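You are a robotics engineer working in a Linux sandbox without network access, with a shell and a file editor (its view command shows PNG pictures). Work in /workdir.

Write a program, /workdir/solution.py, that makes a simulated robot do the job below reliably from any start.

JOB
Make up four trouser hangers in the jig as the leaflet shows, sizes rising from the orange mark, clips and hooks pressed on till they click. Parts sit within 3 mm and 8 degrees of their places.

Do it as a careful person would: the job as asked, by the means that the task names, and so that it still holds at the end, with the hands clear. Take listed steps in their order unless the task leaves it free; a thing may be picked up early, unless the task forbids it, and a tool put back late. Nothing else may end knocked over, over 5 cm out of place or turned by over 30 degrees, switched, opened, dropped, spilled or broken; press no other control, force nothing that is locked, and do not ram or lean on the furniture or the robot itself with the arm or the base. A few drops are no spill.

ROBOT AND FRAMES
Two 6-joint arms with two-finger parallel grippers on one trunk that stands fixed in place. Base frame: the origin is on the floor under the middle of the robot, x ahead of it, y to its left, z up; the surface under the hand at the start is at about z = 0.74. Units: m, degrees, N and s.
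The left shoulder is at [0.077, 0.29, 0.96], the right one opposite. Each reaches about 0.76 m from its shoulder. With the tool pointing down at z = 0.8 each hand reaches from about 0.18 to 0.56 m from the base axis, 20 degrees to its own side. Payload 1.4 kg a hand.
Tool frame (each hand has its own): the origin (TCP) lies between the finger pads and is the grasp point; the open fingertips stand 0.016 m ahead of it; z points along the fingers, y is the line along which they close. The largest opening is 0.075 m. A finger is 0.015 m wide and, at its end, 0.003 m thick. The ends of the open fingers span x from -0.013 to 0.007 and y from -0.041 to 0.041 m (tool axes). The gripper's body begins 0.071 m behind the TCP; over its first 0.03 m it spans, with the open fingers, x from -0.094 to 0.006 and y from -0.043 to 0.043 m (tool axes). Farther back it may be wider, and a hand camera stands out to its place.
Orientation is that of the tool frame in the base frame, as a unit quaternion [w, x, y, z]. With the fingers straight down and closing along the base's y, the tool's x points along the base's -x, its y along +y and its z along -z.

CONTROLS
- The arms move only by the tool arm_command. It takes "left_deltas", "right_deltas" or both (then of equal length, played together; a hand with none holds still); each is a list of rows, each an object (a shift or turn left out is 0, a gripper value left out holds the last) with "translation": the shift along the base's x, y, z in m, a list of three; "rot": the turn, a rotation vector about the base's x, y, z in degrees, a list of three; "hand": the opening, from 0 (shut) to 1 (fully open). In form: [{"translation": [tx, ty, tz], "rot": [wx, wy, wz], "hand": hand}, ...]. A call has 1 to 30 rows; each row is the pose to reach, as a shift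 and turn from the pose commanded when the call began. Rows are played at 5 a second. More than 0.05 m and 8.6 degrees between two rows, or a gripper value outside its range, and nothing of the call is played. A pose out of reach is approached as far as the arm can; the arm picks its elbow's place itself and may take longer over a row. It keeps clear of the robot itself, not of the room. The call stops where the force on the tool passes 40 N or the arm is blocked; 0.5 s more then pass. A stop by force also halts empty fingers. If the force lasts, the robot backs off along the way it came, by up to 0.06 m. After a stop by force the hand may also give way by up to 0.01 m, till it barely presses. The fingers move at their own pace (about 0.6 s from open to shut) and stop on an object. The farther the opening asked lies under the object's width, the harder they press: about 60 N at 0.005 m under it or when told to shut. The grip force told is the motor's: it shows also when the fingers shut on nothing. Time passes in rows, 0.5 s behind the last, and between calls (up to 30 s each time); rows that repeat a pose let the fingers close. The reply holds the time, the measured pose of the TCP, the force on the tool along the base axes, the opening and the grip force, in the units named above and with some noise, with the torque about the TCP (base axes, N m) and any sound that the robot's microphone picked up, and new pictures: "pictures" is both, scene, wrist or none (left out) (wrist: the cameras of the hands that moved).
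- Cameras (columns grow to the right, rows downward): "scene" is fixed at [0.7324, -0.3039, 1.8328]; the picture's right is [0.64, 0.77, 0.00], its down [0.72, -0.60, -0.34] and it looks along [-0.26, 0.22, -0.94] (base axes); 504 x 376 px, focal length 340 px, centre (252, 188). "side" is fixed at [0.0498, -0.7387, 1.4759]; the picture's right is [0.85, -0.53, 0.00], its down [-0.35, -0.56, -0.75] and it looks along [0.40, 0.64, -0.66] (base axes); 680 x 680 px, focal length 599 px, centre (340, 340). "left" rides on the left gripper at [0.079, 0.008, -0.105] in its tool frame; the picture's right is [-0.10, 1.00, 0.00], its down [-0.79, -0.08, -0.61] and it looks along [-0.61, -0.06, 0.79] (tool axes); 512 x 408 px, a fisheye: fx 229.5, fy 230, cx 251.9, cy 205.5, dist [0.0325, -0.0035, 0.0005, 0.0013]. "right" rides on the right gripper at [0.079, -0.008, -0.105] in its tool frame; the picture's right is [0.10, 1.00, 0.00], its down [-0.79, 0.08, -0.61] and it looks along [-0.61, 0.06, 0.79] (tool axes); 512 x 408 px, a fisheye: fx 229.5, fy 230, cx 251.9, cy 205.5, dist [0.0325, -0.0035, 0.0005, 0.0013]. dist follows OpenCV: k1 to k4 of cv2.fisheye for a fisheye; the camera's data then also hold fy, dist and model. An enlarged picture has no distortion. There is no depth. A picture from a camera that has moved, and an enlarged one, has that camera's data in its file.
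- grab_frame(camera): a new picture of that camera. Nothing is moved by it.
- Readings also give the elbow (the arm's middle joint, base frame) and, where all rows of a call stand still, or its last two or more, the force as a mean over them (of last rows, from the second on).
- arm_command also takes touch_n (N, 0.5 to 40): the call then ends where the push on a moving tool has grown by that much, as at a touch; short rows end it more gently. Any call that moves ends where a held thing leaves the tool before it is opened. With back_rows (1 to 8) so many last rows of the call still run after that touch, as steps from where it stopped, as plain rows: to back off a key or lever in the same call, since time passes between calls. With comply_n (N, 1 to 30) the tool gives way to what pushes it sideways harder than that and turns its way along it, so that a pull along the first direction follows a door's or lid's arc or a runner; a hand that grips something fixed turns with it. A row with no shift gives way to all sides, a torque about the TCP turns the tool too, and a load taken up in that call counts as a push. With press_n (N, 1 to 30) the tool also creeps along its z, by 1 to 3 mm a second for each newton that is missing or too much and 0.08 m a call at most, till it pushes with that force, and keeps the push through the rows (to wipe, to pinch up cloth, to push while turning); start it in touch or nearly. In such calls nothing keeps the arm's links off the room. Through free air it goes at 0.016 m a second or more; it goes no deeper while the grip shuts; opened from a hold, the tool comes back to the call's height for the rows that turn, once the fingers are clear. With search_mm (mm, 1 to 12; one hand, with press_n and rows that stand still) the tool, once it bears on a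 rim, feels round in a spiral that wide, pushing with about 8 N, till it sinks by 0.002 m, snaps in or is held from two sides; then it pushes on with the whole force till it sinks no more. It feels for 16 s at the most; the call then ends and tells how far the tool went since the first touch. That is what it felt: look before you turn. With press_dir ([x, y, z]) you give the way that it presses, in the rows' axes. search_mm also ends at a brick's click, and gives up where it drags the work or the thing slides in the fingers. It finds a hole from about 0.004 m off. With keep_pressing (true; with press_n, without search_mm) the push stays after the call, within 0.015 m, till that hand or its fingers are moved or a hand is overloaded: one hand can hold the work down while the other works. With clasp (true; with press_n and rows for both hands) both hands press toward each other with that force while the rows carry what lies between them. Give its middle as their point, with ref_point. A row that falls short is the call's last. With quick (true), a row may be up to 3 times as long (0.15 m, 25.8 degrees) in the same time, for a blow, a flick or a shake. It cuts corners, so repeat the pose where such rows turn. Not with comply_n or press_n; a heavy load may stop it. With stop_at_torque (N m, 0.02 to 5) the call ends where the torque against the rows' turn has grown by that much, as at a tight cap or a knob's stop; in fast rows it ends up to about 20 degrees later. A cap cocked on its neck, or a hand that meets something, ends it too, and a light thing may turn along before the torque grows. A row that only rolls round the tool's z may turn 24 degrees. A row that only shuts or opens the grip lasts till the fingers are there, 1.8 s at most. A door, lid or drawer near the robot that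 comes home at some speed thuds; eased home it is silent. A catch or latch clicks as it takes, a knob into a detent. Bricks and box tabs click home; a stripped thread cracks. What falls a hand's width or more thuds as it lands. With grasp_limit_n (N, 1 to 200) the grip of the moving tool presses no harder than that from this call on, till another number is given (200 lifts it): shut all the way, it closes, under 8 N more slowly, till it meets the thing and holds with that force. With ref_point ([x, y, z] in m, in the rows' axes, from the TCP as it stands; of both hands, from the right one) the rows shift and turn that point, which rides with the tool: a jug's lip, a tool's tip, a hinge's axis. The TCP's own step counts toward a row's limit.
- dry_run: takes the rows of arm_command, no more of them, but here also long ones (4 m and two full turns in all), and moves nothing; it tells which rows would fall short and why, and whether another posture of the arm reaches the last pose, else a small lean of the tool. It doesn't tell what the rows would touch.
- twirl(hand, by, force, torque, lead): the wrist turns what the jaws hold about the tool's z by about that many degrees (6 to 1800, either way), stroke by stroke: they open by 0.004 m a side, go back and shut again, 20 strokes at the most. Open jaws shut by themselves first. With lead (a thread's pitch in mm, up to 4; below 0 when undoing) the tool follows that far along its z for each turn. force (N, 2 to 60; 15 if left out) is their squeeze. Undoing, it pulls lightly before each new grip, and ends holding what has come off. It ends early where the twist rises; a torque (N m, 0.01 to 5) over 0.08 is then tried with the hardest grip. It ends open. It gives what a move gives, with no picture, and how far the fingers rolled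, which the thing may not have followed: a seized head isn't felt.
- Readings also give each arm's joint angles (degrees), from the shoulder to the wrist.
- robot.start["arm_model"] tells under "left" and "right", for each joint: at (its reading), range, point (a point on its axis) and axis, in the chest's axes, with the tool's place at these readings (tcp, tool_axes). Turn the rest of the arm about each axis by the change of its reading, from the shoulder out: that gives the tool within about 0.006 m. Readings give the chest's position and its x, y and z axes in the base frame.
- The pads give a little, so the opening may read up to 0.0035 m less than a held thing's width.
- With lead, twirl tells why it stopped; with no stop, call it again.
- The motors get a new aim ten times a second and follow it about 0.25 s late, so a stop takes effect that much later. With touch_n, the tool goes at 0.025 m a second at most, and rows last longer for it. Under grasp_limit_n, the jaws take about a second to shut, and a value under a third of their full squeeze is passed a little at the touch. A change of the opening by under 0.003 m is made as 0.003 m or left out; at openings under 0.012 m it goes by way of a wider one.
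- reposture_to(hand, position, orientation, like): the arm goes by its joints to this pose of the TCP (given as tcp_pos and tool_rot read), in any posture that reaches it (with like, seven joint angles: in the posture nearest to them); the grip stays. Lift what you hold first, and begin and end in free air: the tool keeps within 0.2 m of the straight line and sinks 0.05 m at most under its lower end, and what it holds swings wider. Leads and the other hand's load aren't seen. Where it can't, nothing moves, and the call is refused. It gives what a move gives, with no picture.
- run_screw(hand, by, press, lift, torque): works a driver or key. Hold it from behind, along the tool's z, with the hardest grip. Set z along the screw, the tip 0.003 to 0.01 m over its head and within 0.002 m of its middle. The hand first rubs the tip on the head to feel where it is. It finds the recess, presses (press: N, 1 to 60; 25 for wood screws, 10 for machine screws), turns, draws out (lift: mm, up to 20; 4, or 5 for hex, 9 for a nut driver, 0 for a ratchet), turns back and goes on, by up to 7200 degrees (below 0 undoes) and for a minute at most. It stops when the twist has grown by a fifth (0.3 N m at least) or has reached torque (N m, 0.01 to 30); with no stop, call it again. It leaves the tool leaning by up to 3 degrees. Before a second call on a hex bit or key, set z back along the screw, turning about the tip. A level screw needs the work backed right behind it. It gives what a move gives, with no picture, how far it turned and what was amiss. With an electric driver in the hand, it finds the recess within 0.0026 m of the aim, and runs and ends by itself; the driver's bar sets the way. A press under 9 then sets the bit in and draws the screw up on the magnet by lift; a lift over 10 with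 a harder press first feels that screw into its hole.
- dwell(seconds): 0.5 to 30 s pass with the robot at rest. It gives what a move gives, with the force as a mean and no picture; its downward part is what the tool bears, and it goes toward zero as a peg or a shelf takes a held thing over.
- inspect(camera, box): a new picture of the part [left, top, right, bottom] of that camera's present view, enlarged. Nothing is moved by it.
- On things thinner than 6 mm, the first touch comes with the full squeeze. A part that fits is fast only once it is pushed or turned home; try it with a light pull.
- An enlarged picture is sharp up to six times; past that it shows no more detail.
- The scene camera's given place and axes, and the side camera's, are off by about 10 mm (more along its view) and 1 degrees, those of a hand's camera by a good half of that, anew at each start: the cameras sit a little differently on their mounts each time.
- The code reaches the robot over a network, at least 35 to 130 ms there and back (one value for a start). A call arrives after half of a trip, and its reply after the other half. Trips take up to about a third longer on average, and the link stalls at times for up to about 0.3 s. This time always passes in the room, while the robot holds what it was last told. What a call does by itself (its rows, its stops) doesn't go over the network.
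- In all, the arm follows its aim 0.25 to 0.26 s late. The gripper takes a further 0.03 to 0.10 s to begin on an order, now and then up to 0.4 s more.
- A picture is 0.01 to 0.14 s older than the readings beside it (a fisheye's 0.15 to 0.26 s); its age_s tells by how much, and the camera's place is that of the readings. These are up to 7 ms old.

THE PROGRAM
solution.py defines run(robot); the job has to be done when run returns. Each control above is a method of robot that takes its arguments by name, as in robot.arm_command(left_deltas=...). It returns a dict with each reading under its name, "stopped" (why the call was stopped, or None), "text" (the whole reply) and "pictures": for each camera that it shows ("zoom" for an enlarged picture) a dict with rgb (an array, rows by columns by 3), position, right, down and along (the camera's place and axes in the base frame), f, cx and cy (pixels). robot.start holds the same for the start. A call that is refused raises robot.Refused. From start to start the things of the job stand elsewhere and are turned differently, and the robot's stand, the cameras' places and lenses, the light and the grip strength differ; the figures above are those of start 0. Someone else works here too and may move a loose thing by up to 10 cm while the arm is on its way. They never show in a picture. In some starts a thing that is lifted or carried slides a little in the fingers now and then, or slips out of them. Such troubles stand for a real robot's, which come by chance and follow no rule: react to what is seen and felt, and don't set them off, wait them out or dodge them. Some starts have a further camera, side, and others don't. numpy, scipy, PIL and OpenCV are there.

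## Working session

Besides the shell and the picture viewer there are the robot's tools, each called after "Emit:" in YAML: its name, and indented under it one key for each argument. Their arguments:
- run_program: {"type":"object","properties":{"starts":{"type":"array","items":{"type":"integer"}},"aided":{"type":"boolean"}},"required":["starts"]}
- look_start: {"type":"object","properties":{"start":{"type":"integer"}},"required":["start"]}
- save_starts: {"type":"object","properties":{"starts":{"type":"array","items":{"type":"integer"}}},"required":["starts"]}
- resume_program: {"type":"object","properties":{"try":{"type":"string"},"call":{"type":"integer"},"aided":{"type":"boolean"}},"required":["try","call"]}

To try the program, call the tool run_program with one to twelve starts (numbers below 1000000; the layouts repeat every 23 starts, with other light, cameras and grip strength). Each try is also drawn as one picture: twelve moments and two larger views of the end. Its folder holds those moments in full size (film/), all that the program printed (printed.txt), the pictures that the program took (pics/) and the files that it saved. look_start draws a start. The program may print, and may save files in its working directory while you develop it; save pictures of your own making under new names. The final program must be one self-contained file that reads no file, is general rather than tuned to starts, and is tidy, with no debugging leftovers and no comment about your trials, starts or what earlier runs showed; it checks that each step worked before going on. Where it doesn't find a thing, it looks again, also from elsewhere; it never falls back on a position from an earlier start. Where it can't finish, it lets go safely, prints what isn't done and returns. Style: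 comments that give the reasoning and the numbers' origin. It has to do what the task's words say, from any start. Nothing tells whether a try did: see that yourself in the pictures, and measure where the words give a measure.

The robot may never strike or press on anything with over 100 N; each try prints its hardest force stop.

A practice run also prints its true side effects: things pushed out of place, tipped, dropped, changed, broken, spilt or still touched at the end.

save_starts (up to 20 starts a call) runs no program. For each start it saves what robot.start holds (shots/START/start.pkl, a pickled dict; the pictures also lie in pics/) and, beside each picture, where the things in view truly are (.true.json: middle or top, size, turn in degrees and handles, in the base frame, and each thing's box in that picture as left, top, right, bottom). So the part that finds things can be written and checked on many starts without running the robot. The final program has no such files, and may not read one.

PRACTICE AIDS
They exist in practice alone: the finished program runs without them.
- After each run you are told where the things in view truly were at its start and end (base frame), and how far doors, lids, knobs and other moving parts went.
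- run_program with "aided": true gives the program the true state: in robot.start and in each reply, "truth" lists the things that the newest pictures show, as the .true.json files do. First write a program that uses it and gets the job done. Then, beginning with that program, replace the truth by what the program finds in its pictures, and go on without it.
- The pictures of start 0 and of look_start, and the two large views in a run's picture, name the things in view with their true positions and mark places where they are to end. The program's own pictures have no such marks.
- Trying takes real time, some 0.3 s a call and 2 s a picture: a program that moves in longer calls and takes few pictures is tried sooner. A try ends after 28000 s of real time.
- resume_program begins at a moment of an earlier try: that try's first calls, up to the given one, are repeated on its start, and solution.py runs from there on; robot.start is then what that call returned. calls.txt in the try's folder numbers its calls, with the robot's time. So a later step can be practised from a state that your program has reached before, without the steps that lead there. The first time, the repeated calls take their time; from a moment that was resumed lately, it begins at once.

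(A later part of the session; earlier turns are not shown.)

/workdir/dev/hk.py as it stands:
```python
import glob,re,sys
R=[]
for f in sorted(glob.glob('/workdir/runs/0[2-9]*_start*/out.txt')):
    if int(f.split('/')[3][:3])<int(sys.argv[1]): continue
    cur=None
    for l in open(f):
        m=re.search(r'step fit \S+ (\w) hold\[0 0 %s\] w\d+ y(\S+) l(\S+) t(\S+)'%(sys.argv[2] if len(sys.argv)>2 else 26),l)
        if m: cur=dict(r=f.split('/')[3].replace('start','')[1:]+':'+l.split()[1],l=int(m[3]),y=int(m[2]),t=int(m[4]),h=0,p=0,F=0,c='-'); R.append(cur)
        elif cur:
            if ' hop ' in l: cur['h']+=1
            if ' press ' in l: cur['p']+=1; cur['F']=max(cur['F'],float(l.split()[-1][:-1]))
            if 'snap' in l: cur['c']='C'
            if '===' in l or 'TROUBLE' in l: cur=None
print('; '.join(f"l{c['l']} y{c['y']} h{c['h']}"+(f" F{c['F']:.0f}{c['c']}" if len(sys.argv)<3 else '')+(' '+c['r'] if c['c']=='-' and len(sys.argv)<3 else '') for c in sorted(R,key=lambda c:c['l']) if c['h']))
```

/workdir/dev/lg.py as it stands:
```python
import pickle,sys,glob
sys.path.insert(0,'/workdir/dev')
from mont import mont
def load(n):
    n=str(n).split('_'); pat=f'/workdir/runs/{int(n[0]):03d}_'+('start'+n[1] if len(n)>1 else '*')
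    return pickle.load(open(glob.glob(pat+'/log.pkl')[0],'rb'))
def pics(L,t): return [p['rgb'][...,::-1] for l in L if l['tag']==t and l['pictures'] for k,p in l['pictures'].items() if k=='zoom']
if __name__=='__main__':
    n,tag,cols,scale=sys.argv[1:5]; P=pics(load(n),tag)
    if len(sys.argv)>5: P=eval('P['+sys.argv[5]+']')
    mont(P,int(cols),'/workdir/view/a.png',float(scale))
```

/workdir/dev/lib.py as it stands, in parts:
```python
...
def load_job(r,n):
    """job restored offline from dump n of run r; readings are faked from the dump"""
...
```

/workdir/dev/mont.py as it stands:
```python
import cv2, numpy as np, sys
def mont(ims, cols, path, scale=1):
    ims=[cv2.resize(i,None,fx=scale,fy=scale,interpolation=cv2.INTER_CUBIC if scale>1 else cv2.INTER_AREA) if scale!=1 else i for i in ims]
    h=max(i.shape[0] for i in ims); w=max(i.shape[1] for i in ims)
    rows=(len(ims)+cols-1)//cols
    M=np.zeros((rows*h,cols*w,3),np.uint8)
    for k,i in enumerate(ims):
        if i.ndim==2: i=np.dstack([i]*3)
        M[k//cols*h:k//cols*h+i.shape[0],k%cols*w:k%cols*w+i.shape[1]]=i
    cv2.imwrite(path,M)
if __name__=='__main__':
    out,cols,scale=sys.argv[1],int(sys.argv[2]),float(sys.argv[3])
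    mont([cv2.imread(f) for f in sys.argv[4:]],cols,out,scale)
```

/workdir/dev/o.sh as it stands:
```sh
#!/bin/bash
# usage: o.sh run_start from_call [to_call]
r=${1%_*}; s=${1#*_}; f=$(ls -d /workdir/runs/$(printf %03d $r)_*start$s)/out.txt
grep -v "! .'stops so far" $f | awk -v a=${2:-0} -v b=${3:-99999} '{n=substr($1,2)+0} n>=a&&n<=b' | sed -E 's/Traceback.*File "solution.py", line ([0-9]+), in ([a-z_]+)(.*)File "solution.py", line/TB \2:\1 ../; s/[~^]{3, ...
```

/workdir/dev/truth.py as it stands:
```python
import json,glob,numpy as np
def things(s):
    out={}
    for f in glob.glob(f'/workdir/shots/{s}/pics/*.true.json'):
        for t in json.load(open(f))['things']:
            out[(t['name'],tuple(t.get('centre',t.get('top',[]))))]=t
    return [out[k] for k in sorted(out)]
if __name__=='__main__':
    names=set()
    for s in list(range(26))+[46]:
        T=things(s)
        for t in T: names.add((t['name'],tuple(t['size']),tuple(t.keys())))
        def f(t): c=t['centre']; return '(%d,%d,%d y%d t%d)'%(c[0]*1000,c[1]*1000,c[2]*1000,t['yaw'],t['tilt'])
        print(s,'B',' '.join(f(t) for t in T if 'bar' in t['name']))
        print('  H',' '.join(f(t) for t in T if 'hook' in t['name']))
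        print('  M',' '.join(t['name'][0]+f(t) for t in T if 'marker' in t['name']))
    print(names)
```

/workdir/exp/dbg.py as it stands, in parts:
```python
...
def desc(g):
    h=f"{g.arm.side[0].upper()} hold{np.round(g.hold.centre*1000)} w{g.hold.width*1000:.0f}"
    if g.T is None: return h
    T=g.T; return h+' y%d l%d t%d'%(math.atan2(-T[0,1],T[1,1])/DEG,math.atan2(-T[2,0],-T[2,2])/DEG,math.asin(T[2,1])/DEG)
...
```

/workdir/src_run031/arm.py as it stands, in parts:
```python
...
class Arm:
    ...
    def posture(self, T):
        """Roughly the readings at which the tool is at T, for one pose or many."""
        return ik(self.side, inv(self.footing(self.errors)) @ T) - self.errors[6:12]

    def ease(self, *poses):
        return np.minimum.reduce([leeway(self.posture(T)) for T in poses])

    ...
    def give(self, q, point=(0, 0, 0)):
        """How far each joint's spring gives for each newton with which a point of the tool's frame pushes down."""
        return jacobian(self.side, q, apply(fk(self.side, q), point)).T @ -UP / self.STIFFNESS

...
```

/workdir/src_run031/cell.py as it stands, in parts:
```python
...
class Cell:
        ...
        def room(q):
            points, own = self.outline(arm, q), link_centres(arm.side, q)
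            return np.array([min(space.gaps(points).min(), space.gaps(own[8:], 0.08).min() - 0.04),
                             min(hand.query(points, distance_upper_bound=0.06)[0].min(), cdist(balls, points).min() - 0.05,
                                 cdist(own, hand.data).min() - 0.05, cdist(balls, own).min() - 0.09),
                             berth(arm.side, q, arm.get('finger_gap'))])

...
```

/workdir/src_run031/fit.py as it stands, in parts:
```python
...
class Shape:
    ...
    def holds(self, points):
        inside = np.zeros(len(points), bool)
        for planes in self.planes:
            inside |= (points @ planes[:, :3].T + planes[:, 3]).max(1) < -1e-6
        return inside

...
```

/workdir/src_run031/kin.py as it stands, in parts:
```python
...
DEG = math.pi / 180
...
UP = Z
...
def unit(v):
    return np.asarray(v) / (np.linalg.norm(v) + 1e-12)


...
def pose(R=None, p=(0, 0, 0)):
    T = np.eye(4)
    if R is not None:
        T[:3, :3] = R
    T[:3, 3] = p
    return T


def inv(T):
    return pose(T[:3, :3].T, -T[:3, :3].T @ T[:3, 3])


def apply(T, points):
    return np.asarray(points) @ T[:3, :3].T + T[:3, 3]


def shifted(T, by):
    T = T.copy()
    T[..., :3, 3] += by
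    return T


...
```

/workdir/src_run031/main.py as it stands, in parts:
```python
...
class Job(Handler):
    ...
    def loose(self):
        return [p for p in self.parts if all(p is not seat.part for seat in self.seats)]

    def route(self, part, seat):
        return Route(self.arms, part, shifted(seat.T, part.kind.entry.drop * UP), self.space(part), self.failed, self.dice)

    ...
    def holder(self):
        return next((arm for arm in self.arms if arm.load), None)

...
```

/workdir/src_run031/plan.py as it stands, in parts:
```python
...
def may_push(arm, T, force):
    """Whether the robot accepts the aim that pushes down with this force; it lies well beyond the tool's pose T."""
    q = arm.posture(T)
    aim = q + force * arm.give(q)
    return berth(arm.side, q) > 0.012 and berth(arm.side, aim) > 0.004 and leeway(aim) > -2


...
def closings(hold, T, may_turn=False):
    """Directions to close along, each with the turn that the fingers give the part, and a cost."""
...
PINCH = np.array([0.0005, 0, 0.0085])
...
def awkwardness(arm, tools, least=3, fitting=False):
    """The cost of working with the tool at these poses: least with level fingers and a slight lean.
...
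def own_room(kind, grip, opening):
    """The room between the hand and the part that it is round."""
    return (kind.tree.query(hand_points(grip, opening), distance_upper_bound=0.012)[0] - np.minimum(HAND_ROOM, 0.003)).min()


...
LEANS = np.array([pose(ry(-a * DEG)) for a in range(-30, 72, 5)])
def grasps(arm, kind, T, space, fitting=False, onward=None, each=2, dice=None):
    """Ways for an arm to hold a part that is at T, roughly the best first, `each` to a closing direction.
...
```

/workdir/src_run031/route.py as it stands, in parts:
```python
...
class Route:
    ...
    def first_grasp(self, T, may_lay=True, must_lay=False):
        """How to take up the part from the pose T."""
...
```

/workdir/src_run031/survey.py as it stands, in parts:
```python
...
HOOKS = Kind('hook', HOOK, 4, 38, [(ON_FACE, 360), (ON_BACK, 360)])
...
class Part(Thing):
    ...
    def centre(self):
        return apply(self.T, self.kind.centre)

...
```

```bash
cd /workdir && W=170 dev/o.sh 31_116 925 1030 | head -120
```

```text
c925 p204 pre hook [55 55] [0.5 0.8 -0.1] [-0.6 0.1 0]
c929 p205 closed 0.0135 0.015 [-0.2 -0.1 -0.3 -0.2 -0.1 0.3] [-0.2 0.1 -0.7]
c931 p205 held hook [63 62] [0.3 -1.4 -0.4] [-0.9 -4.2 0.4]
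c931 p206 step lay 30.2 L hold[0 0 27] w15 y-79 l8 t-6
c937 p206 examine hook [63 63] [-1.2 1.6 -0.6] at [-161.1 -78.7 5.7] [1 0 -0.1] -0.6
c937 p207 route lay 10.0 R hold[0 0 27] w15 y99 l14 t0
c940 p207 pre hook [51 50] [-1.6 -0.5 -0.6] [-1.6 0.9 0.2]
c944 p208 closed 0.0135 0.015 [0.2 0.3 -1.4 -0.1 -0 0.3] [0.7 -0.4 -0.3]
c946 p208 held hook [57 56] [-0.1 0.2 0.3] [-0.7 0.5 -0.1]
c946 p209 step lay 30.1 R hold[0 0 27] w15 y60 l20 t1
c952 p209 examine hook [59 58] [-1.9 -0.5 -1.1] at [-162 -120.5 5.2] [1 0 -0.1] -1.9
c952 p210 route lay 10.0 R hold[0 0 27] w15 y59 l14 t0
c954 p210 pre hook [52 52] [1.6 0.2 -0.3] [-0.5 0.6 -0.3]
c958 p211 closed 0.0135 0.015 [-0.1 0.3 -0.8 0.3 -0.2 -0.2] [-1.3 -1.0 0.5]
c959 p211 ! ['stopped in (right hand): the held thing left the tool
c959 p211 TROUBLE the right arm was stopped (stopped in row 6 (right hand): the held thing left the tool; the commanded pose is now the measured one) follow<line<pick<tak
c965 p211 candidate hook 0.53
c967 p211 examine hook [59 59] [-0.8 0.4 -1.1] at [-164.6 -125 4.8] [1 -0 -0.1] -1.7
c969 p212 examine hook [60 61] [2.8 0.7 -0] at [-161.8 -124.3 4.8] [1 -0 -0.1] -1.7
c969 p213 route lay 10.2 L hold[0 0 27] w15 y-120 l14 t0
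c971 p213 pre hook [58 57] [-1.7 -0.5 0.4] [-0.9 0.1 -0.3]
c975 p214 closed 0.0137 0.015 [0.4 0.6 -0.6 0.2 0.3 0.2] [-0.4 0.8 2.1]
c977 p214 held hook [62 64] [-0.4 -0.8 1.1] [-2.6 -2.6 0.2]
c977 p215 step lay 30.0 L hold[0 0 27] w15 y-79 l9 t-1
c983 p215 examine hook [61 60] [-0.9 0.5 -0.8] at [-160.8 -118.5 5.6] [1 0 -0.1] -1.3
c983 p216 route lay 10.1 L hold[0 0 27] w15 y-80 l14 t0
c985 p216 pre hook [57 57] [0.8 0.4 0.1] [0 0.1 0.3]
c989 p217 closed 0.0137 0.015 [-0.4 0.2 -0.4 -0.3 0.2 0.3] [-2.0 0.8 -0.4]
c991 p217 held hook [63 62] [0.2 -1.2 0.2] [0.3 0.4 0.2]
c991 p218 step lay 30.1 L hold[0 0 27] w15 y-120 l9 t-1
c997 p218 examine hook [62 62] [0.2 2.2 -0.7] at [-159.9 -77.7 5.7] [1 -0 -0.1] -0.7
c997 p219 route lay 10.0 L hold[0 0 27] w15 y59 l14 t0
c999 p219 pre hook [60 60] [1.1 -0.4 0.1] [-0.3 -0.1 0.3]
c1003 p220 closed 0.0137 0.015 [1.4 0.3 0.2 -0.4 -0.2 0] [-0.5 -0.7 1.6]
c1005 p220 held hook [68 67] [-1 -1.1 -0.2] [2.3 2.8 0.5]
c1005 p221 step lay 30.1 L hold[0 0 27] w15 y-60 l19 t-3
c1011 p221 examine hook [67 67] [0.8 0.9 -0.2] at [-159 -60.2 6.1] [1 -0 -0.1] -0.2
c1011 p222 route lay 10.0 L hold[0 0 27] w15 y-60 l14 t0
c1013 p222 pre hook [62 61] [0.6 0.2 -0.1] [-0.4 0.3 0.2]
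c1017 p223 closed 0.0135 0.015 [0.5 0.2 -0.3 -0.1 0 0.2] [0.3 0.0 -0.2]
c1019 p223 held hook [65 67] [-0.4 0.1 0.8] [-5.3 3.5 -0]
c1025 p225 END real 3099 s cpu 362 s
```

```bash
cd /workdir && ls runs/031_start116/d*.pkl | tail -32 | head -5; cat src/arm.py src/kin.py; sed -n 1,200p dev/lib.py | grep -n "def load_job" -A25
```

```text
runs/031_start116/d0748.pkl
runs/031_start116/d0758.pkl
runs/031_start116/d0785.pkl
runs/031_start116/d0795.pkl
runs/031_start116/d0800.pkl

# ---------------------------------------------------------------- cameras and arms
def camera_pose(picture):
    u, _, v = np.linalg.svd(np.array([picture['right'], picture['down'], picture['along']]).T)
    return pose(u @ v, picture['position'])


class Trouble(Exception):
    """A step did not work out."""


class DeadEnd(Exception):
    """The job cannot be finished."""


class Link:
    """The robot, with its newest readings."""

    def __init__(self, robot):
        self.robot, self.read, self.lenses = robot, dict(robot.start), robot.start['pictures']
        self.clicks = 0

    def call(self, name, **arguments):
        try:
            reply = getattr(self.robot, name)(**arguments)
        except self.robot.Refused as refusal:
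            raise Trouble(f'the robot refused a call ({refusal})') from None
        self.read.update(reply)
        # A part snaps as it goes home, and pops if it comes off again.
        heard = ' '.join(line for line in reply['text'].split('\n') if line.startswith('heard'))
        self.clicks += heard.count('snap') + heard.count('click') - heard.count('pop')
        return reply

    def enlarge(self, camera, T, points, margin):
        """A picture of the points and a margin round them, from the camera thought to be at T."""
        lens = self.lenses[camera]
        c = apply(inv(T), np.atleast_2d(points))
        far = np.linalg.norm(c, axis=1)[:, None]
        sideways = np.cross(c, [0, 1, 0]) / far
        c = np.vstack([c + s * margin * d for s in (-1, 1) for d in (sideways, np.cross(c, sideways) / far)])
        if 'dist' in lens:
            r = np.hypot(c[:, 0], c[:, 1]) + 1e-9
            angle = np.minimum(np.arctan2(r, c[:, 2]), 62 * DEG)
            # An enlarged picture is rectified, so the corners of a wide one would take up most of it.
            flat = np.clip(c[:, :2] * (angle * (1 + lens['dist'][0] * angle ** 2) / r)[:, None], [-0.62, -0.8], [0.62, 0.7])
        else:
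            flat = c[:, :2] / c[:, 2:]
        pixels = flat * lens['f'] + [lens['cx'], lens['cy']]
        size = np.array(lens['rgb'].shape[1::-1])
        low = np.clip(np.floor(pixels.min(0)), 0, size - 30)
        high = np.clip(np.ceil(pixels.max(0)), low + 30, size)
        return self.call('inspect', camera=camera, box=[int(v) for v in (*low, *high)])['pictures']['zoom']


class Arm:
    STIFFNESS = np.array([330, 435, 370, 14, 14, 14])
    # Unknowns: camera shift and turn on its mount, joint zeros, sag of four joints, shift of the base.
    DOUBT = np.r_[[0.005] * 3, [0.4 * DEG] * 3, np.array([1.5, 1, 1, 2.5, 2.5, 3]) * DEG,
                  np.array([0.06, 0.15, 0.3, 0.3]) * DEG, 0.02, 0.02, 0.004, 0.7 * DEG, 0.7 * DEG]

    def __init__(self, link, side):
        self.link, self.side = link, side
        self.errors, self.errors_cov = np.zeros(len(self.DOUBT)), np.diag(self.DOUBT ** 2)
        self.nominal_mount = inv(self.reading()[1]) @ camera_pose(link.lenses[side])
        self.load = self.held = self.balance = None

    def get(self, name):
        return self.link.read[f'{self.side}_{name}']

    def reading(self):
        """Joint angles and tool pose as read. The position is told more finely than the angles."""
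        q = joints_of(self.side, self.get('joint angles'))
        return q, pose(fk(self.side, q)[:3, :3], self.get('tcp_pos'))

    def bent(self, q, errors):
        """How far the joints truly are from their readings: a zero error, and sag under the links' weight."""
        points, axes, T = chain(self.side, q)
        centres = np.array([*(points[1:4] + points[2:5]) / 2, apply(T, [-0.044, 0, -0.11])])
        weights = -9.81 * np.array([1.5, 1.0, 0.5, 1.1])
        levers = np.array([weights[j:] @ (centres[j:] - points[j + 1]) for j in range(4)])
        torques = axes[1:5, 0] * levers[:, 1] - axes[1:5, 1] * levers[:, 0]
        return errors[6:12] + np.r_[0, errors[12:16] * torques, 0]

    def footing(self, errors):
        return pose(rot([*errors[19:], 0]), BASE[self.side] + errors[16:19]) @ pose(None, -BASE[self.side])

    def true_pose(self, q, errors=None):
        errors = self.errors if errors is None else errors
        return self.footing(errors) @ fk(self.side, q + self.bent(q, errors))

    def tool(self, errors=None):
        q, T = self.reading()
        true = self.true_pose(q, errors)
        true[:3, 3] += T[:3, 3] - fk(self.side, q)[:3, 3]
        return true

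    def mount(self, errors=None):
        return nudged(self.nominal_mount, (self.errors if errors is None else errors)[:6])

    def camera(self, errors=None):
        return self.tool(errors) @ self.mount(errors)

    def posture(self, T):
        """Roughly the readings at which the tool is at T, for one pose or many."""
        return ik(self.side, inv(self.footing(self.errors)) @ T) - self.errors[6:12]

    def ease(self, *poses):
        return np.minimum.reduce([leeway(self.posture(T)) for T in poses])

    def joints_for(self, T):
        """The readings at which the tool truly is at T."""
        q = self.posture(T)
        if leeway(q) < -3:
            raise Trouble('a pose is out of reach')
        return np.clip(q + self.errors[6:12] - self.bent(q, self.errors), LOW, HIGH)

    def slope(self, predict, errors):
        here = predict(errors)
        return np.array([pose_error(predict(errors + d), here) for d in 1e-4 * np.eye(len(errors))]).T / 1e-4

    def learn(self, predict, seen, cov):
        """Kalman update of the arm's errors from one measured pose."""
        errors = self.errors
        for _ in range(2):
            H = self.slope(predict, errors)
            gain = self.errors_cov @ H.T @ np.linalg.inv(H @ self.errors_cov @ H.T + cov)
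            errors = self.errors + gain @ (pose_error(seen, predict(errors)) + H @ (errors - self.errors))
        self.errors, self.errors_cov = errors, self.errors_cov - gain @ H @ self.errors_cov

    def hand_things(self, T):
        half = self.get('finger_gap') / 2
        return [Thing(shape, T @ pose(None, (0, y, 0))) for shape, y in zip([*FINGERS, PALM], (-half, half, 0))]

    def look(self, points, margin, cov=None):
        """A picture is a quarter of a second old, so it only counts if the hand is at rest."""
        for _ in range(3):
            T = self.camera()
            time.sleep(0.3)
            picture = self.link.enlarge(self.side, T, points, margin)
            if np.linalg.norm(pose_error(self.camera(), T) * np.repeat([1, 0.2], 3)) < 0.0007:
                break
            say('NOTE moving', pose_error(self.camera(), T) * U)  #D
        view = View(picture, T, spread(1.0, 0.25) if cov is None else cov)
        view.screens, view.balance = [*self.hand_things(self.tool()), Thing(PLATE, np.eye(4))], self.balance
        return view

    def send(self, poses, origin, opening=None, **options):
        """Play poses (as read) as rows, which count from the pose `origin`. Tells what kept the arm back, if anything."""
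        hand = {} if opening is None else {'hand': float(np.clip(opening / 0.075, 0, 1))}
        rows = [{'translation': d[:3].tolist(), 'rot': (d[3:] / DEG).tolist(), **hand}
                for d in (pose_error(T, origin) for T in poses)]
        reply = self.link.call('arm_command', **{self.side + '_deltas': rows}, **options)
        return reply['stopped'] or ('a pose is out of reach' if 'out of reach' in reply['text'] else None)

    def follow(self, waypoints, pace=1.0, **options):
        """Go through joint readings, in rows of at most 36 mm and 7 degrees times `pace`, easing in and out."""
        q, origin = self.reading()
        fine = [origin]
        for goal in waypoints:
            n = int(np.abs(goal - q).max() / DEG) + 1
            fine += [fk(self.side, q + (goal - q) * (k + 1) / n) for k in range(n)]
            q = goal
        moves = np.array([pose_error(b, a) for a, b in zip(fine, fine[1:])])
        cost = np.maximum(np.linalg.norm(moves[:, :3], axis=1) / 0.036, np.linalg.norm(moves[:, 3:], axis=1) / (7 * DEG))
        total = np.r_[0, np.cumsum(cost + 1e-9)]
        n = int(total[-1] / pace) + (3 if total[-1] > 0.15 else 1)
        sizes = np.minimum(1, np.minimum(np.arange(n) + 1, np.arange(n)[::-1] + 0.6) / 2)
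        poses = []
        for at in np.cumsum(sizes) / sizes.sum() * total[-1]:
            k = min(np.searchsorted(total, at) - 1, len(moves) - 1)
            poses.append(nudged(fine[k], moves[k] * (at - total[k]) / (total[k + 1] - total[k])))
        poses += poses[-1:] * (1 + (n > 8))
        for k in range(0, len(poses), 30):
            stopped = self.send(poses[k:k + 30], origin, **options)
            origin = poses[k:k + 30][-1]
            if stopped:
                raise Trouble(f'the {self.side} arm was stopped ({stopped})')

    def line(self, T, pace=0.35, **options):
        """Take the tool straight to the true pose T."""
        here = self.tool()
        d = pose_error(T, here)
        n = int(max(np.linalg.norm(d[:3]) / 0.008, np.linalg.norm(d[3:]) / (3 * DEG))) + 1
        waypoints = [self.joints_for(nudged(here, d * (k + 1) / n)) for k in range(n)]
        self.follow(waypoints, pace, **options)

    def reach(self, T):
        """Like `line`, but slowly and no farther than to a touch. Tells whether the way was free."""
        try:
            self.line(T, touch_n=15)
        except Trouble:
            return False
        return True

    def settle(self, T, within, tries=3):
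        """Friction leaves the tool a millimetre or two off: send the rest until the readings agree."""
        goal = fk(self.side, self.joints_for(T))
        for _ in range(tries):
            now = self.reading()[1]
            d = pose_error(goal, now)
            # Friction alone shows as up to 12 N; beyond that the tool bears on something.
            if np.linalg.norm(d[:3]) < within and np.linalg.norm(d[3:]) < DEG or np.linalg.norm(self.get('wrist_force')) > 12:
                break
            if self.send([nudged(now, d * np.repeat([0.9, 0.9 if np.linalg.norm(d[3:]) > 0.6 * DEG else 0], 3))], now):
                break

    def grip(self, opening, force=None, rows=1):
        now = self.reading()[1]
        self.send([now] * rows, now, opening, **({} if force is None else {'grasp_limit_n': force}))
        return self.get('finger_gap')

    def close(self, force):
        """Under 8 N the jaws close slowly, so they do not flick a light part away; then they squeeze."""
        self.grip(0, 6)
        return self.grip(0, force, rows=2)

    def feel(self):
        """Let the robot feel round for a hole under the held part. Its own search gets over the joints' friction."""
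        now = self.reading()[1]
        self.send([now] * 3, now, press_n=3, search_mm=4, press_dir=[0, 0, -1])

    def give(self, q, point=(0, 0, 0)):
        """How far each joint's spring gives for each newton with which a point of the tool's frame pushes down."""
        return jacobian(self.side, q, apply(fk(self.side, q), point)).T @ -UP / self.STIFFNESS

    def press(self, point):
        """Push straight down with a point of the tool's frame, ever harder, until something clicks. Tells the force.

        The wrist is so soft that a lower aim alone would swing the fingers sideways. So each joint is sent just as
        far ahead as its spring will give under the force. Play in the joints takes up a third of that again.
        """
        q, origin = self.reading()
        clicks, aims, force = self.link.clicks, [origin], 0
        # The stiffest fit takes about 25 N, and at 40 N the robot stops by itself.
        while self.link.clicks == clicks and len(aims) < 16 and force < 32:
            aim = fk(self.side, q + 4 * len(aims) * self.give(q, point))
            if self.send([aim] * 2, aims[-1]):
                break
            aims.append(aim)
            force = self.get('wrist_force')[2]
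            say('press', 4 * len(aims) - 4, (apply(self.reading()[1], point) - apply(origin, point)) * 1000, self.get('wrist_force'))  #D
        # After a stop the robot has taken the aim back itself.
        if not self.link.read['stopped']:
            self.send(aims[:0:-1] or aims, aims[-1])
        return force
"""Makes up four trouser hangers in the jig, in the leaflet's order: bars, left clips, right clips, size markers, hooks.

The arms' readings are some millimetres and degrees off, while a hook's pin has half a millimetre of play. So the
program knows the shapes of the jig, the parts and its own fingers, and fits their edges to pictures: first to
calibrate each arm against the jig, then to see each part where it lies, in the fingers and in its seat.
A small planner chooses the grasps. A part that lies the wrong way goes from hand to hand, or is laid down anew.

Lengths are in metres and angles in radians, unless a name or a comment says mm or degrees. Poses are 4 x 4 matrices.
"""
import contextlib
import itertools
import math
import time

import cv2
import numpy as np
from scipy.linalg import block_diag
from scipy.spatial import ConvexHull, cKDTree
from scipy.spatial.distance import cdist
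from scipy.spatial.transform import Rotation

# ---------------------------------------------------------------- poses
DEG = math.pi / 180
X, Y, Z = np.eye(3)
UP = Z
DOWN = np.diag([-1.0, 1, -1])  # the tool's axes with the fingers straight down


def unit(v):
    return np.asarray(v) / (np.linalg.norm(v) + 1e-12)


def rot(v):
    return cv2.Rodrigues(np.asarray(v, float))[0]


def rx(a):
    c, s = math.cos(a), math.sin(a)
    return np.array([[1, 0, 0], [0, c, -s], [0, s, c]])


def ry(a):
    c, s = math.cos(a), math.sin(a)
    return np.array([[c, 0, s], [0, 1, 0], [-s, 0, c]])


def rz(a):
    c, s = math.cos(a), math.sin(a)
    return np.array([[c, -s, 0], [s, c, 0], [0, 0, 1]])


def pose(R=None, p=(0, 0, 0)):
    T = np.eye(4)
    if R is not None:
        T[:3, :3] = R
    T[:3, 3] = p
    return T


def inv(T):
    return pose(T[:3, :3].T, -T[:3, :3].T @ T[:3, 3])


def apply(T, points):
    return np.asarray(points) @ T[:3, :3].T + T[:3, 3]


def shifted(T, by):
    T = T.copy()
    T[..., :3, 3] += by
    return T


def backed(T, distance):
    """A tool pose drawn back along its fingers."""
    return shifted(T, -distance * T[..., :3, 2])


def turned(T, R, about):
    return pose(R, about - R @ about) @ T


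def nudged(T, d):
    """T shifted by d[:3] and turned on the spot by d[3:]."""
    return pose(rot(d[3:]) @ T[:3, :3], T[:3, 3] + d[:3])


def pose_error(A, B):
    """The nudge that takes pose B to pose A."""
    return np.r_[A[:3, 3] - B[:3, 3], Rotation.from_matrix(A[:3, :3] @ B[:3, :3].T).as_rotvec()]


def nearest(poses, T):
    return min(poses, key=lambda other: np.linalg.norm(other - T))


# ---------------------------------------------------------------- the arms' geometry
# The links' lengths and the joints' ranges (less two degrees) are those of robot.start['arm_model'].
BASE = {'left': np.array([0.06, 0.3, 0.96]), 'right': np.array([0.06, -0.3, 0.96])}
LOW = np.array([-140, -88, 17, -88, -88, -118]) * DEG
HIGH = np.array([140, 118, 175, 88, 88, 118]) * DEG


def joints_of(side, angles):
    """The six true joints among the seven that are read, counted alike for both arms."""
    s = -1 if side == 'left' else 1
    return np.array([s * angles[0], angles[1], angles[3], angles[4], s * (angles[5] - 90), s * angles[6]]) * DEG


def chain(side, q):
    """A point on each joint's axis, the axes, and the tool's pose."""
    R1 = rz(q[0])
    p2 = BASE[side] + R1 @ [0.02, 0, 0]
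    p3 = p2 + R1 @ ry(q[1]) @ [0, 0, 0.264]
    p4 = p3 + R1 @ ry(q[1] + q[2]) @ [-0.06, 0, 0.245]
    R4 = R1 @ ry(q[1] + q[2] + q[3])
    p5 = p4 + R4 @ [0, 0, 0.074]
    R = R4 @ rx(q[4]) @ rz(q[5])
    return (np.array([BASE[side], p2, p3, p4, p5, p5]),
            np.array([R1[:, 2], R1[:, 1], R1[:, 1], R1[:, 1], R4[:, 0], R[:, 2]]),
            pose(R, p5 + R @ [0.044, 0, 0.1663]))


def fk(side, q):
    return chain(side, q)[2]


def ik(side, T):
    """The joint angles for one tool pose or an array of them; NaN where out of reach."""
    R = T[..., :3, :3]
    w = T[..., :3, 3] - R @ [0.044, 0, 0.1663] - BASE[side]
    head = np.arctan2(w[..., 1], w[..., 0])
    c, s = np.cos(head)[..., None], np.sin(head)[..., None]
    ahead, aside = c * R[..., 0, :] + s * R[..., 1, :], c * R[..., 1, :] - s * R[..., 0, :]
    pitch = np.arctan2(ahead[..., 2], R[..., 2, 2]) % (2 * math.pi)
    r = np.hypot(w[..., 0], w[..., 1]) - 0.02 - 0.074 * np.sin(pitch)
    z = w[..., 2] - 0.074 * np.cos(pitch)
    upper, fore = 0.264, math.hypot(0.06, 0.245)
    bend = (r * r + z * z - upper ** 2 - fore ** 2) / (2 * upper * fore)
    bend = np.arccos(np.where(np.abs(bend) <= 1, bend, np.nan))
    shoulder = np.arctan2(r, z) - np.arctan2(fore * np.sin(bend), upper + fore * np.cos(bend))
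    elbow = bend + math.atan2(0.06, 0.245)
    return np.stack([head, shoulder, elbow, pitch - shoulder - elbow, np.arcsin(np.clip(-aside[..., 2], -1, 1)),
                     np.arctan2(aside[..., 0], aside[..., 1])], -1)


def jacobian(side, q, point):
    points, axes, _ = chain(side, q)
    return np.cross(axes, point - points).T


def leeway(q):
    """How far postures are from the nearest joint limit, in degrees. A nearly straight elbow counts a quarter."""
    return np.nan_to_num(np.minimum((q - LOW) * [1, 1, 0.25, 1, 1, 1], HIGH - q).min(-1) / DEG, nan=-90)

32:def load_job(r,n):
33-    """job restored offline from dump n of run r; readings are faked from the dump"""
34-    import types
35-    d=pickle.load(open(f'{rundir(r)}/d{n:04d}.pkl','rb')); st={}
36-    for s,q,g in zip(('left','right'),d['q'],d['gaps']):
37-        sg=-1 if s=='left' else 1; a=q/DEG
38-        st[s+'_joint angles']=[sg*a[0],a[1],0,a[2],a[3],sg*a[4]+90,sg*a[5]]; st[s+'_tcp_pos']=fk(s,q)[:3,3]; st[s+'_finger_gap']=g
39-    src=open('/workdir/exp/dbg.py').read(); exec(src[src.index('def restore'):src.index('def final_look')],globals())
40-    job=restore(types.SimpleNamespace(start=st),d); return job,job.seats[d['seat']]
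41-_s=open('/workdir/exp/dbg.py').read(); exec(_s[_s.index('def desc'):_s.index('_call=')])
42-import json
43-def hand_views(r,job,lo,hi):
44-    """calibrated views of the program's own zoom pictures, by picture file number"""
45-    for f in sorted(glob.glob(rundir(r)+'/pics/*_zoom.json'),key=lambda f:int(os.path.basename(f).split('_')[0])):
46-        n=int(os.path.basename(f).split('_')[0])
47-        if lo<=n<=hi:
48-            p=json.load(open(f)); p['rgb']=cv2.imread(f[:-4]+'png')[...,::-1].copy(); C=camera_pose(p)
49-            o=[]
50-            for a in job.arms:
51-                T=C@inv(a.nominal_mount); q=ik(a.side,T)
52-                if leeway(q)>-3 and p.get('camera',a.side)==a.side: o.append((a,q))
53-            for a,q in o:
54-                v=View(p,a.true_pose(q)@a.mount(),spread(1,.25)); v.screens=a.hand_things(a.true_pose(q)); v.balance=a.balance; v.n=n; v.arm=a; yield v
```

```bash
cd /workdir && W=150 dev/o.sh 31_116 740 860 | grep -v "pre \|closed" | head -60; cat > dev/f1.py <<'EOF'
exec(open('lib.py').read())
say=lambda *a,**k:0
job,seat=load_job('31_116',800)
print(seat.name, seat.T[:3,3], [np.round(a.errors[6:12]/DEG,1) for a in job.arms],[np.round(a.errors[16:19]*1000,1) for a in job.arms])
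seat=[s for s in job.seats if s.name=='hook 4'][0]
part=[p for p in job.loose() if p.kind is HOOKS][0]
space=job.space(part); goal=shifted(seat.T,0.0015*UP)
for arm in job.arms:
    gs=list(grasps(arm,HOOKS,goal,space,fitting=True,each=40))
    print(arm.side,len(gs))
    for g in gs[:10]:
        q=arm.posture(g.T); aim=q+45*arm.give(q)
        print(desc(g),round(g.cost,1),np.round(q/DEG),np.round(aim/DEG),may_push(arm,g.T,45))
arm=job.arms[0]; hold=HOOKS.holds[0]
for y,turn,cost in closings(hold,goal):
    down=unit(y[2]*y-UP); centre=apply(goal,hold.centre)
    tools=pose(np.c_[np.cross(y,down),y,down],centre)@LEANS@pose(None,-PINCH)
    e0=arm.ease(tools); e1=arm.ease(shifted(tools,0.046*UP)); e2=arm.ease(shifted(tools,0.026*UP))
    for k in range(len(tools)):
        if e0[k]>-1 and abs(y[0])<0.6:
            q=arm.posture(tools[k])
            print(np.round(y,2),-30+5*k,np.round([e0[k],e2[k],e1[k]],1),np.round(q/DEG),round(space.room(tools[k],0.024)*1000,1),may_push(arm,tools[k],45))
EOF
cd dev && python3 f1.py
```

```text
c744 p168 hop [0 0 0] [0.3 0 0.2] -8.6 [0.0 0.5 -0.3]
c745 p168 down [0.5 0.7 2.3 0.2 0.2 -0.2] [-0.7 0.4 0.2]
c748 p168 check_seat green marker [76 76] [-0.2 2.2 0.9] [-0.3 -0.3 0.6]
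c748 p169 seated [2.3 0.4]
c748 p169 === yellow marker
c750 p169 examine yellow marker [70 69] [1.2 -2.6 -0.1] at [34.9 -292.6 8.3] [0 0 1] 0.9
c750 p170 route fit 1.2 R hold[0 0 9] w22 y14 l35 t0
c758 p171 held yellow marker [61 61] [0.7 0.2 -0.7] [-0.1 0.3 -0.2]
c758 p172 step fit 0.5 R hold[0 0 9] w22 y44 l34 t0
c761 p172 jig right 0.42 [0.3 -0.7 0.7 -0.1 0.1 0.2] 1
c762 p173 held yellow marker [58 58] [0 0 -0] [0 0.1 0]
c763 p174 target bar [74 75] [0 0.2 0.3] [0 -0.5 -0]
c772 p175 hop [0 0 0] [-0.7 -0.2 0] -1.2 [0.5 0.3 6.9]
c781 p175 hop [0.8 0.2 -0] [1.6 -0.2 0.2] -6.9 [-0.9 -0.4 -0.2]
c782 p175 down [0.9 0.2 1.5 -0.3 0.1 0.2] [1.4 1.7 0.2]
c785 p175 check_seat yellow marker [77 77] [-0.8 0.4 0.4] [0.3 -0.3 1.5]
c785 p176 seated [1 0.4]
c785 p176 === hook 4
c787 p176 examine hook [58 57] [-0.9 -2.4 -1.6] at [-183.4 374.2 2.2] [1 0.1 -0.2] -2.3
c787 p177 route lay 10.9 L hold[0 0 27] w15 y-5 l14 t0
c795 p178 held hook [66 64] [-0.8 0.1 1.8] [-1.1 -1.2 -0.3]
c795 p179 step lay 30.5 L hold[0 0 27] w15 y-79 l1 t-4
c802 p179 examine hook [65 64] [0.6 1.2 -0.3] at [-159 -138.2 6.1] [1 0 -0.1] -0.4
c802 p180 route lay 10.1 R hold[0 0 27] w15 y100 l14 t0
c810 p181 held hook [54 54] [-0.1 0 -0.2] [-1.3 -0.3 -0]
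c810 p182 step lay 30.0 R hold[0 0 27] w15 y80 l20 t1
c816 p182 examine hook [59 59] [-1.5 -2.8 -0.9] at [-161.8 -142.2 5.5] [1 -0 -0.1] -2.5
c816 p183 route lay 10.0 L hold[0 0 27] w15 y-100 l14 t0
c826 p184 held hook [61 65] [-0 0.3 0.5] [1.8 -9.3 0.7]
c826 p185 step lay 30.1 L hold[0 0 27] w15 y-79 l11 t-7
c832 p185 examine hook [61 60] [-0.7 1.8 -0.6] at [-160.7 -77.6 5.8] [1 0 -0.1] -0.7
c832 p186 route lay 10.0 R hold[0 0 27] w15 y99 l14 t0
c842 p187 held hook [56 55] [-0 0.2 -0.1] [-1.1 -0.2 -0.3]
c842 p188 step lay 30.0 R hold[0 0 27] w15 y60 l20 t1
c849 p188 examine hook [63 63] [0.4 2.6 -0.4] at [-158.9 -77.3 6] [1 -0 -0.1] -0.4
c849 p189 route lay 10.0 L hold[0 0 27] w15 y-120 l14 t0
c857 p190 held hook [63 63] [-0.5 -0.5 0.1] [-0.5 -0.8 0.8]
c857 p191 step lay 30.0 L hold[0 0 27] w15 y-100 l9 t0
hook 4 [0.61 0.12 0.81] [array([-0.7, -0.1,  0.4,  2. , -2.1,  0.2]), array([ 0.1, -0.5, -0.2, -5. , -0.2,  2.8])] [array([ 0.9, -0.3, -3. ]), array([-36.8,  -4.8,  -1.9])]
left 1
L hold[ 0.  0. 27.] w15 y-75 l45 t0 2.6 [-10.  63.  45.  47.  42.  56.] [-10.  66.  47.  60.  28.  56.] True
right 0
[0. 1. 0.] 25 [  1.6 -90.  -90. ] [-19.  71.  23.  60.  -6. -18.] 6.3 True
[0. 1. 0.] 30 [7.6 6.2 4.6] [-19.  60.  48.  43.  -8. -18.] 6.1 True
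[0. 1. 0.] 35 [10.9  9.9  8.9] [-20.  54.  61.  31.  -9. -18.] 5.8 True
[0. 1. 0.] 40 [13.5 12.7 11.9] [-21.  49.  71.  20. -11. -17.] 5.8 True
[0. 1. 0.] 45 [15.6 15.  14.3] [-21.  46.  79.  10. -13. -16.] 5.6 True
[0. 1. 0.] 50 [17.5 16.9 16.4] [-22.  44.  87.   0. -15. -15.] 5.6 True
[0. 1. 0.] 55 [19.1 18.6 18.2] [-22.  42.  93. -10. -16. -14.] 1.4 True
[0. 1. 0.] 60 [20.4 20.1 19.7] [-23.  42.  99. -20. -18. -13.] -5.1 True
[0. 1. 0.] 65 [21.6 21.4 21.1] [-23.  42. 103. -30. -20. -11.] -6.0 True
[0. 1. 0.] 70 [22.6 22.4 22.2] [-24.  43. 107. -40. -21.  -9.] -4.9 True
[-0.26  0.97  0.  ] 30 [  5.4   3.3 -90. ] [-21.  64.  39.  51. -15. -33.] 6.1 True
[-0.26  0.97  0.  ] 35 [9.  7.8 6.6] [-22.  57.  53.  39. -18. -32.] 5.8 True
[-0.26  0.97  0.  ] 40 [11.6 10.7  9.8] [-23.  53.  63.  29. -21. -32.] 5.7 True
[-0.26  0.97  0.  ] 45 [13.7 13.  12.3] [-24.  50.  72.  19. -24. -30.] 5.6 True
[-0.26  0.97  0.  ] 50 [15.5 14.9 14.3] [-25.  47.  79.  10. -27. -29.] 5.6 True
[-0.26  0.97  0.  ] 55 [17.1 16.6 16.1] [-25.  46.  85.   0. -30. -27.] 5.7 True
[-0.26  0.97  0.  ] 60 [18.5 18.1 17.7] [-26.  45.  91. -10. -33. -25.] 2.4 True
[-0.26  0.97  0.  ] 65 [19.7 19.4 19. ] [-27.  45.  96. -20. -36. -22.] 2.3 True
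[-0.26  0.97  0.  ] 70 [20.6 20.5 20.2] [-28.  46. 100. -30. -38. -19.] -0.4 True
[-0.5   0.87  0.  ] 35 [  4.9   2.6 -90. ] [-23.  65.  37.  54. -25. -48.] 5.8 True
[-0.5   0.87  0.  ] 40 [7.9 6.6 5.3] [-24.  60.  49.  44. -29. -48.] 5.7 True
[-0.5   0.87  0.  ] 45 [10.1  9.2  8.2] [-25.  57.  58.  35. -34. -47.] 5.6 True
[-0.5   0.87  0.  ] 50 [12.  11.2 10.4] [-27.  54.  65.  27. -38. -45.] 5.6 True
[-0.5   0.87  0.  ] 55 [13.5 12.9 12.3] [-28.  52.  71.  18. -42. -44.] 5.7 True
[-0.5   0.87  0.  ] 60 [14.9 14.4 13.9] [-29.  51.  77.   9. -46. -41.] -4.5 True
[-0.5   0.87  0.  ] 65 [16.1 15.8 15.4] [-30.  51.  82.  -0. -50. -38.] -7.1 True
[-0.5   0.87  0.  ] 70 [17.2 17.  16.7] [-31.  51.  86. -11. -53. -33.] -7.1 True
[0.5  0.87 0.  ] 25 [  2.7 -90.  -90. ] [-17.  69.  28.  57.   7.  11.] 6.3 True
[0.5  0.87 0.  ] 30 [8.2 6.8 5.3] [-17.  59.  50.  41.   9.  11.] 6.1 True
[0.5  0.87 0.  ] 35 [11.4 10.5  9.5] [-16.  53.  63.  29.  10.  10.] 5.8 True
[0.5  0.87 0.  ] 40 [14.  13.2 12.5] [-16.  48.  73.  18.  11.  10.] 5.7 True
[0.5  0.87 0.  ] 45 [16.1 15.5 14.9] [-16.  45.  81.   8.  12.   9.] 5.6 True
[0.5  0.87 0.  ] 50 [18.  17.4 16.9] [-15.  43.  89.  -3.  13.   9.] 5.6 True
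[0.5  0.87 0.  ] 55 [19.6 19.1 18.7] [-15.  41.  95. -13.  14.   8.] 5.7 True
[0.5  0.87 0.  ] 60 [21.  20.6 20.3] [-15.  41. 101. -23.  15.   7.] -5.2 True
[0.5  0.87 0.  ] 65 [22.1 21.9 21.6] [-14.  41. 106. -33.  16.   6.] -6.9 True
[0.5  0.87 0.  ] 70 [23.1 23.  22.8] [-14.  42. 109. -43.  17.   5.] -7.0 True
[0.26 0.97 0.  ] 25 [  3.2 -90.  -90. ] [-18.  68.  30.  55.   1.  -4.] 6.3 True
[0.26 0.97 0.  ] 30 [8.4 7.1 5.7] [-18.  58.  51.  40.   0.  -4.] 6.1 True
[0.26 0.97 0.  ] 35 [11.7 10.7  9.8] [-18.  52.  64.  28.   0.  -4.] 5.8 True
[0.26 0.97 0.  ] 40 [14.2 13.5 12.8] [-18.  48.  74.  17.  -0.  -3.] 5.7 True
[0.26 0.97 0.  ] 45 [16.4 15.7 15.1] [-18.  45.  83.   6.  -1.  -3.] 5.6 True
[0.26 0.97 0.  ] 50 [18.2 17.7 17.2] [-19.  42.  90.  -4.  -1.  -3.] 5.6 True
[0.26 0.97 0.  ] 55 [19.9 19.4 19. ] [-19.  41.  96. -14.  -1.  -3.] 5.7 True
[0.26 0.97 0.  ] 60 [21.2 20.9 20.6] [-19.  40. 102. -24.  -2.  -3.] 3.2 True
[0.26 0.97 0.  ] 65 [22.4 22.2 21.9] [-19.  41. 107. -34.  -2.  -2.] 3.1 True
[0.26 0.97 0.  ] 70 [23.4 23.3 23.1] [-19.  42. 111. -44.  -2.  -2.] -0.1 True
```

```bash
cd /workdir && cat src/parts.py | grep -n -i "hook\|WIRE\|LOOP" ; python3 dev/hk.py 31 | tail -50; cat > dev/f1.py <<'EOF'
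exec(open('lib.py').read())
say=lambda *a,**k:0
job,seat=load_job('31_116',800)
seat=[s for s in job.seats if s.name=='hook 4'][0]
part=[p for p in job.loose() if p.kind is HOOKS][0]
space=job.space(part); goal=shifted(seat.T,0.0015*UP)
arm=job.arms[0]; hold=HOOKS.holds[0]
for y,turn,cost in closings(hold,goal):
    down=unit(y[2]*y-UP); centre=apply(goal,hold.centre)
    tools=pose(np.c_[np.cross(y,down),y,down],centre)@LEANS@pose(None,-PINCH)
    aw=awkwardness(arm,tools,3,True)
    row=[]
    for k in range(8,18):
        t=tools[k]
        row.append('%4.1f/%4.1f%s'%(1000*own_room(HOOKS,inv(goal)@t,0.020),1000*own_room(HOOKS,inv(goal)@t,0.024),'*' if np.isfinite(aw[k]) else ' '))
    if y[1]>-0.1: print(np.round(y[:2],2),' '.join(row))
EOF
cd dev && python3 f1.py
```

```text
20:    """The board that the jig is fixed to, with its holders for hooks, clips and bars."""
48:LOOP_Z, LOOP_R = 72.7, 20.3
49:WIRE = np.array([(0, 30.3), (0, 45.9)] + [(-LOOP_R * math.cos(a), LOOP_Z + LOOP_R * math.sin(a))
53:def hook_pieces(sides=24):
54:    runs = np.diff(WIRE, axis=0)
59:             for (y, z), (u, v) in zip(WIRE, mitres)]
71:JIG, BAR, CLIP, MARKER, HOOK = (Shape(jig_pieces() + board_pieces(), 2.5), Shape(bar_pieces()), Shape(clip_pieces(), 0.8),
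72:                                Shape(marker_pieces(), 0.7), Shape(hook_pieces(), fuzz=0.45))

[0. 1.] -2.6/-2.5  -2.2/-2.4  -2.2/-2.9  -2.5/-2.1  -1.6/-2.2* -2.5/-2.5* -2.5/-2.4* -2.3/-2.4* -2.5/-2.5* -2.1/-1.8*
[-0.26  0.97] -2.2/-2.2  -2.3/-2.3  -2.5/-2.3  -2.6/-2.4  -2.5/-2.0  -2.3/-2.2* -2.3/-2.5* -2.3/-2.7* -2.2/-2.0* -2.0/-2.6*
[-0.5   0.87] -2.0/-2.8  -2.6/-2.2  -2.5/-2.2  -2.6/-2.3  -2.8/-2.4  -2.2/-1.9  -2.3/-2.7* -2.5/-2.7* -2.3/-2.6* -2.5/-2.1*
[-0.71  0.71] -2.5/-2.2  -2.7/-2.4  -2.7/-2.7  -2.4/-2.7  -2.3/-2.6  -2.8/-2.5  -2.6/-2.3  -2.7/-2.8  -2.5/-2.3  -2.2/-2.6*
[-0.87  0.5 ] -1.8/-0.0  -2.1/-0.3  -2.1/-0.4  -2.8/-0.8  -2.5/-1.2  -1.1/ 0.8  -1.6/ 0.2  -1.8/ 0.1  -2.1/-0.1  -1.8/ 0.0 
[-0.97  0.26]  1.7/ 3.7   1.7/ 3.7   1.7/ 3.7   1.8/ 3.7   1.8/ 3.8   1.8/ 3.8   1.8/ 3.8   1.7/ 3.7   1.7/ 3.7   1.7/ 3.7 
[-1.  0.]  1.7/ 3.7   1.7/ 3.7   1.7/ 3.7   1.8/ 3.7   1.8/ 3.8   1.8/ 3.8   1.8/ 3.8   1.7/ 3.7   1.7/ 3.7   1.7/ 3.7 
[ 1. -0.]  1.7/ 3.7   1.7/ 3.7   1.7/ 3.7   1.8/ 3.7   1.8/ 3.8   1.8/ 3.8   1.8/ 3.8   1.7/ 3.7   1.7/ 3.7   1.7/ 3.7 
[0.97 0.26]  1.8/ 3.8   1.9/ 3.8   1.8/ 3.8   1.7/ 3.6   1.9/ 3.8   1.8/ 3.8   1.8/ 3.8   1.7/ 3.7*  1.7/ 3.7*  1.7/ 3.7*
[0.87 0.5 ] -1.8/-0.2  -1.9/-0.2  -1.9/-0.6  -2.3/-0.9  -2.7/-1.3  -1.2/ 0.5* -2.0/-0.1* -1.9/-0.2* -2.1/-0.2* -2.1/-0.4*
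[0.71 0.71] -2.7/-2.1  -2.6/-2.3  -2.5/-2.3  -2.2/-2.4  -2.2/-2.3  -2.7/-2.5* -2.5/-2.5* -2.8/-2.2* -2.4/-2.3* -2.4/-2.7*
[0.5  0.87] -2.3/-2.7  -2.5/-2.1  -2.8/-2.4  -2.7/-2.5  -2.5/-2.9* -2.1/-1.7* -2.5/-2.6* -2.4/-2.4* -2.0/-2.5* -2.9/-2.7*
[0.26 0.97] -1.8/-2.3  -2.4/-2.4  -2.4/-2.4  -2.3/-2.4  -2.6/-2.3* -2.7/-2.5* -2.2/-2.3* -2.4/-2.6* -1.8/-2.5* -2.5/-2.4*
```

```bash
cd /workdir && ls runs/031_start116/d08*.pkl | tr '\n' ' '; cat > dev/f1.py <<'EOF'
exec(open('lib.py').read())
say=lambda *a,**k:0
import glob
for f in sorted(glob.glob('../runs/031_start116/d08*.pkl'))[:4]:
    job,seat=load_job('31_116',int(f[-8:-4]))
    if job.holder(): continue
    for part in [p for p in job.loose() if p.kind is HOOKS]:
        r=job.route(part,seat)
        print(f[-8:-4],np.round(apply(inv(job.jig),part.centre())*1000),{a.side:[desc(g) for g in v] for a,v in r.finals.items()})
        s=r.first_grasp(part.T); print('   ',s.what,s.cost)
EOF
cd dev && time python3 f1.py
```

```text
runs/031_start116/d0800.pkl runs/031_start116/d0810.pkl runs/031_start116/d0814.pkl runs/031_start116/d0826.pkl runs/031_start116/d0830.pkl runs/031_start116/d0842.pkl runs/031_start116/d0846.pkl runs/031_start116/d0857.pkl runs/031_start116/d0861.pkl runs/031_start116/d0872.pkl runs/031_start116/d0876.pkl runs/031_start116/d0889.pkl runs/031_start116/d0893.pkl 0800 [-189.  206.   -1.] {'left': ['L hold[ 0.  0. 27.] w15 y-75 l45 t0'], 'right': []}
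    lay 12.177203893810672
0800 [ 72. 334.   5.] {'left': ['L hold[ 0.  0. 27.] w15 y-75 l45 t0'], 'right': []}
    lay 10.85944381500406
0800 [150. 397.   2.] {'left': ['L hold[ 0.  0. 27.] w15 y-75 l45 t0'], 'right': []}
    lay 17.655849157668776
0800 [-160. -139.    6.] {'left': ['L hold[ 0.  0. 27.] w15 y-75 l45 t0'], 'right': []}
    lay 10.043949731237452
0814 [-189.  206.   -1.] {'left': ['L hold[ 0.  0. 27.] w15 y-75 l45 t0'], 'right': []}
    lay 12.177203893810672
0814 [ 72. 334.   5.] {'left': ['L hold[ 0.  0. 27.] w15 y-75 l45 t0'], 'right': []}
    lay 10.85944381500406
0814 [150. 397.   2.] {'left': ['L hold[ 0.  0. 27.] w15 y-75 l45 t0'], 'right': []}
    lay 17.655849157668776
0814 [-160. -139.    6.] {'left': ['L hold[ 0.  0. 27.] w15 y-75 l45 t0'], 'right': []}
    lay 10.024233651057067
real	0m26.708s
user	0m26.671s
sys	0m0.150s
```

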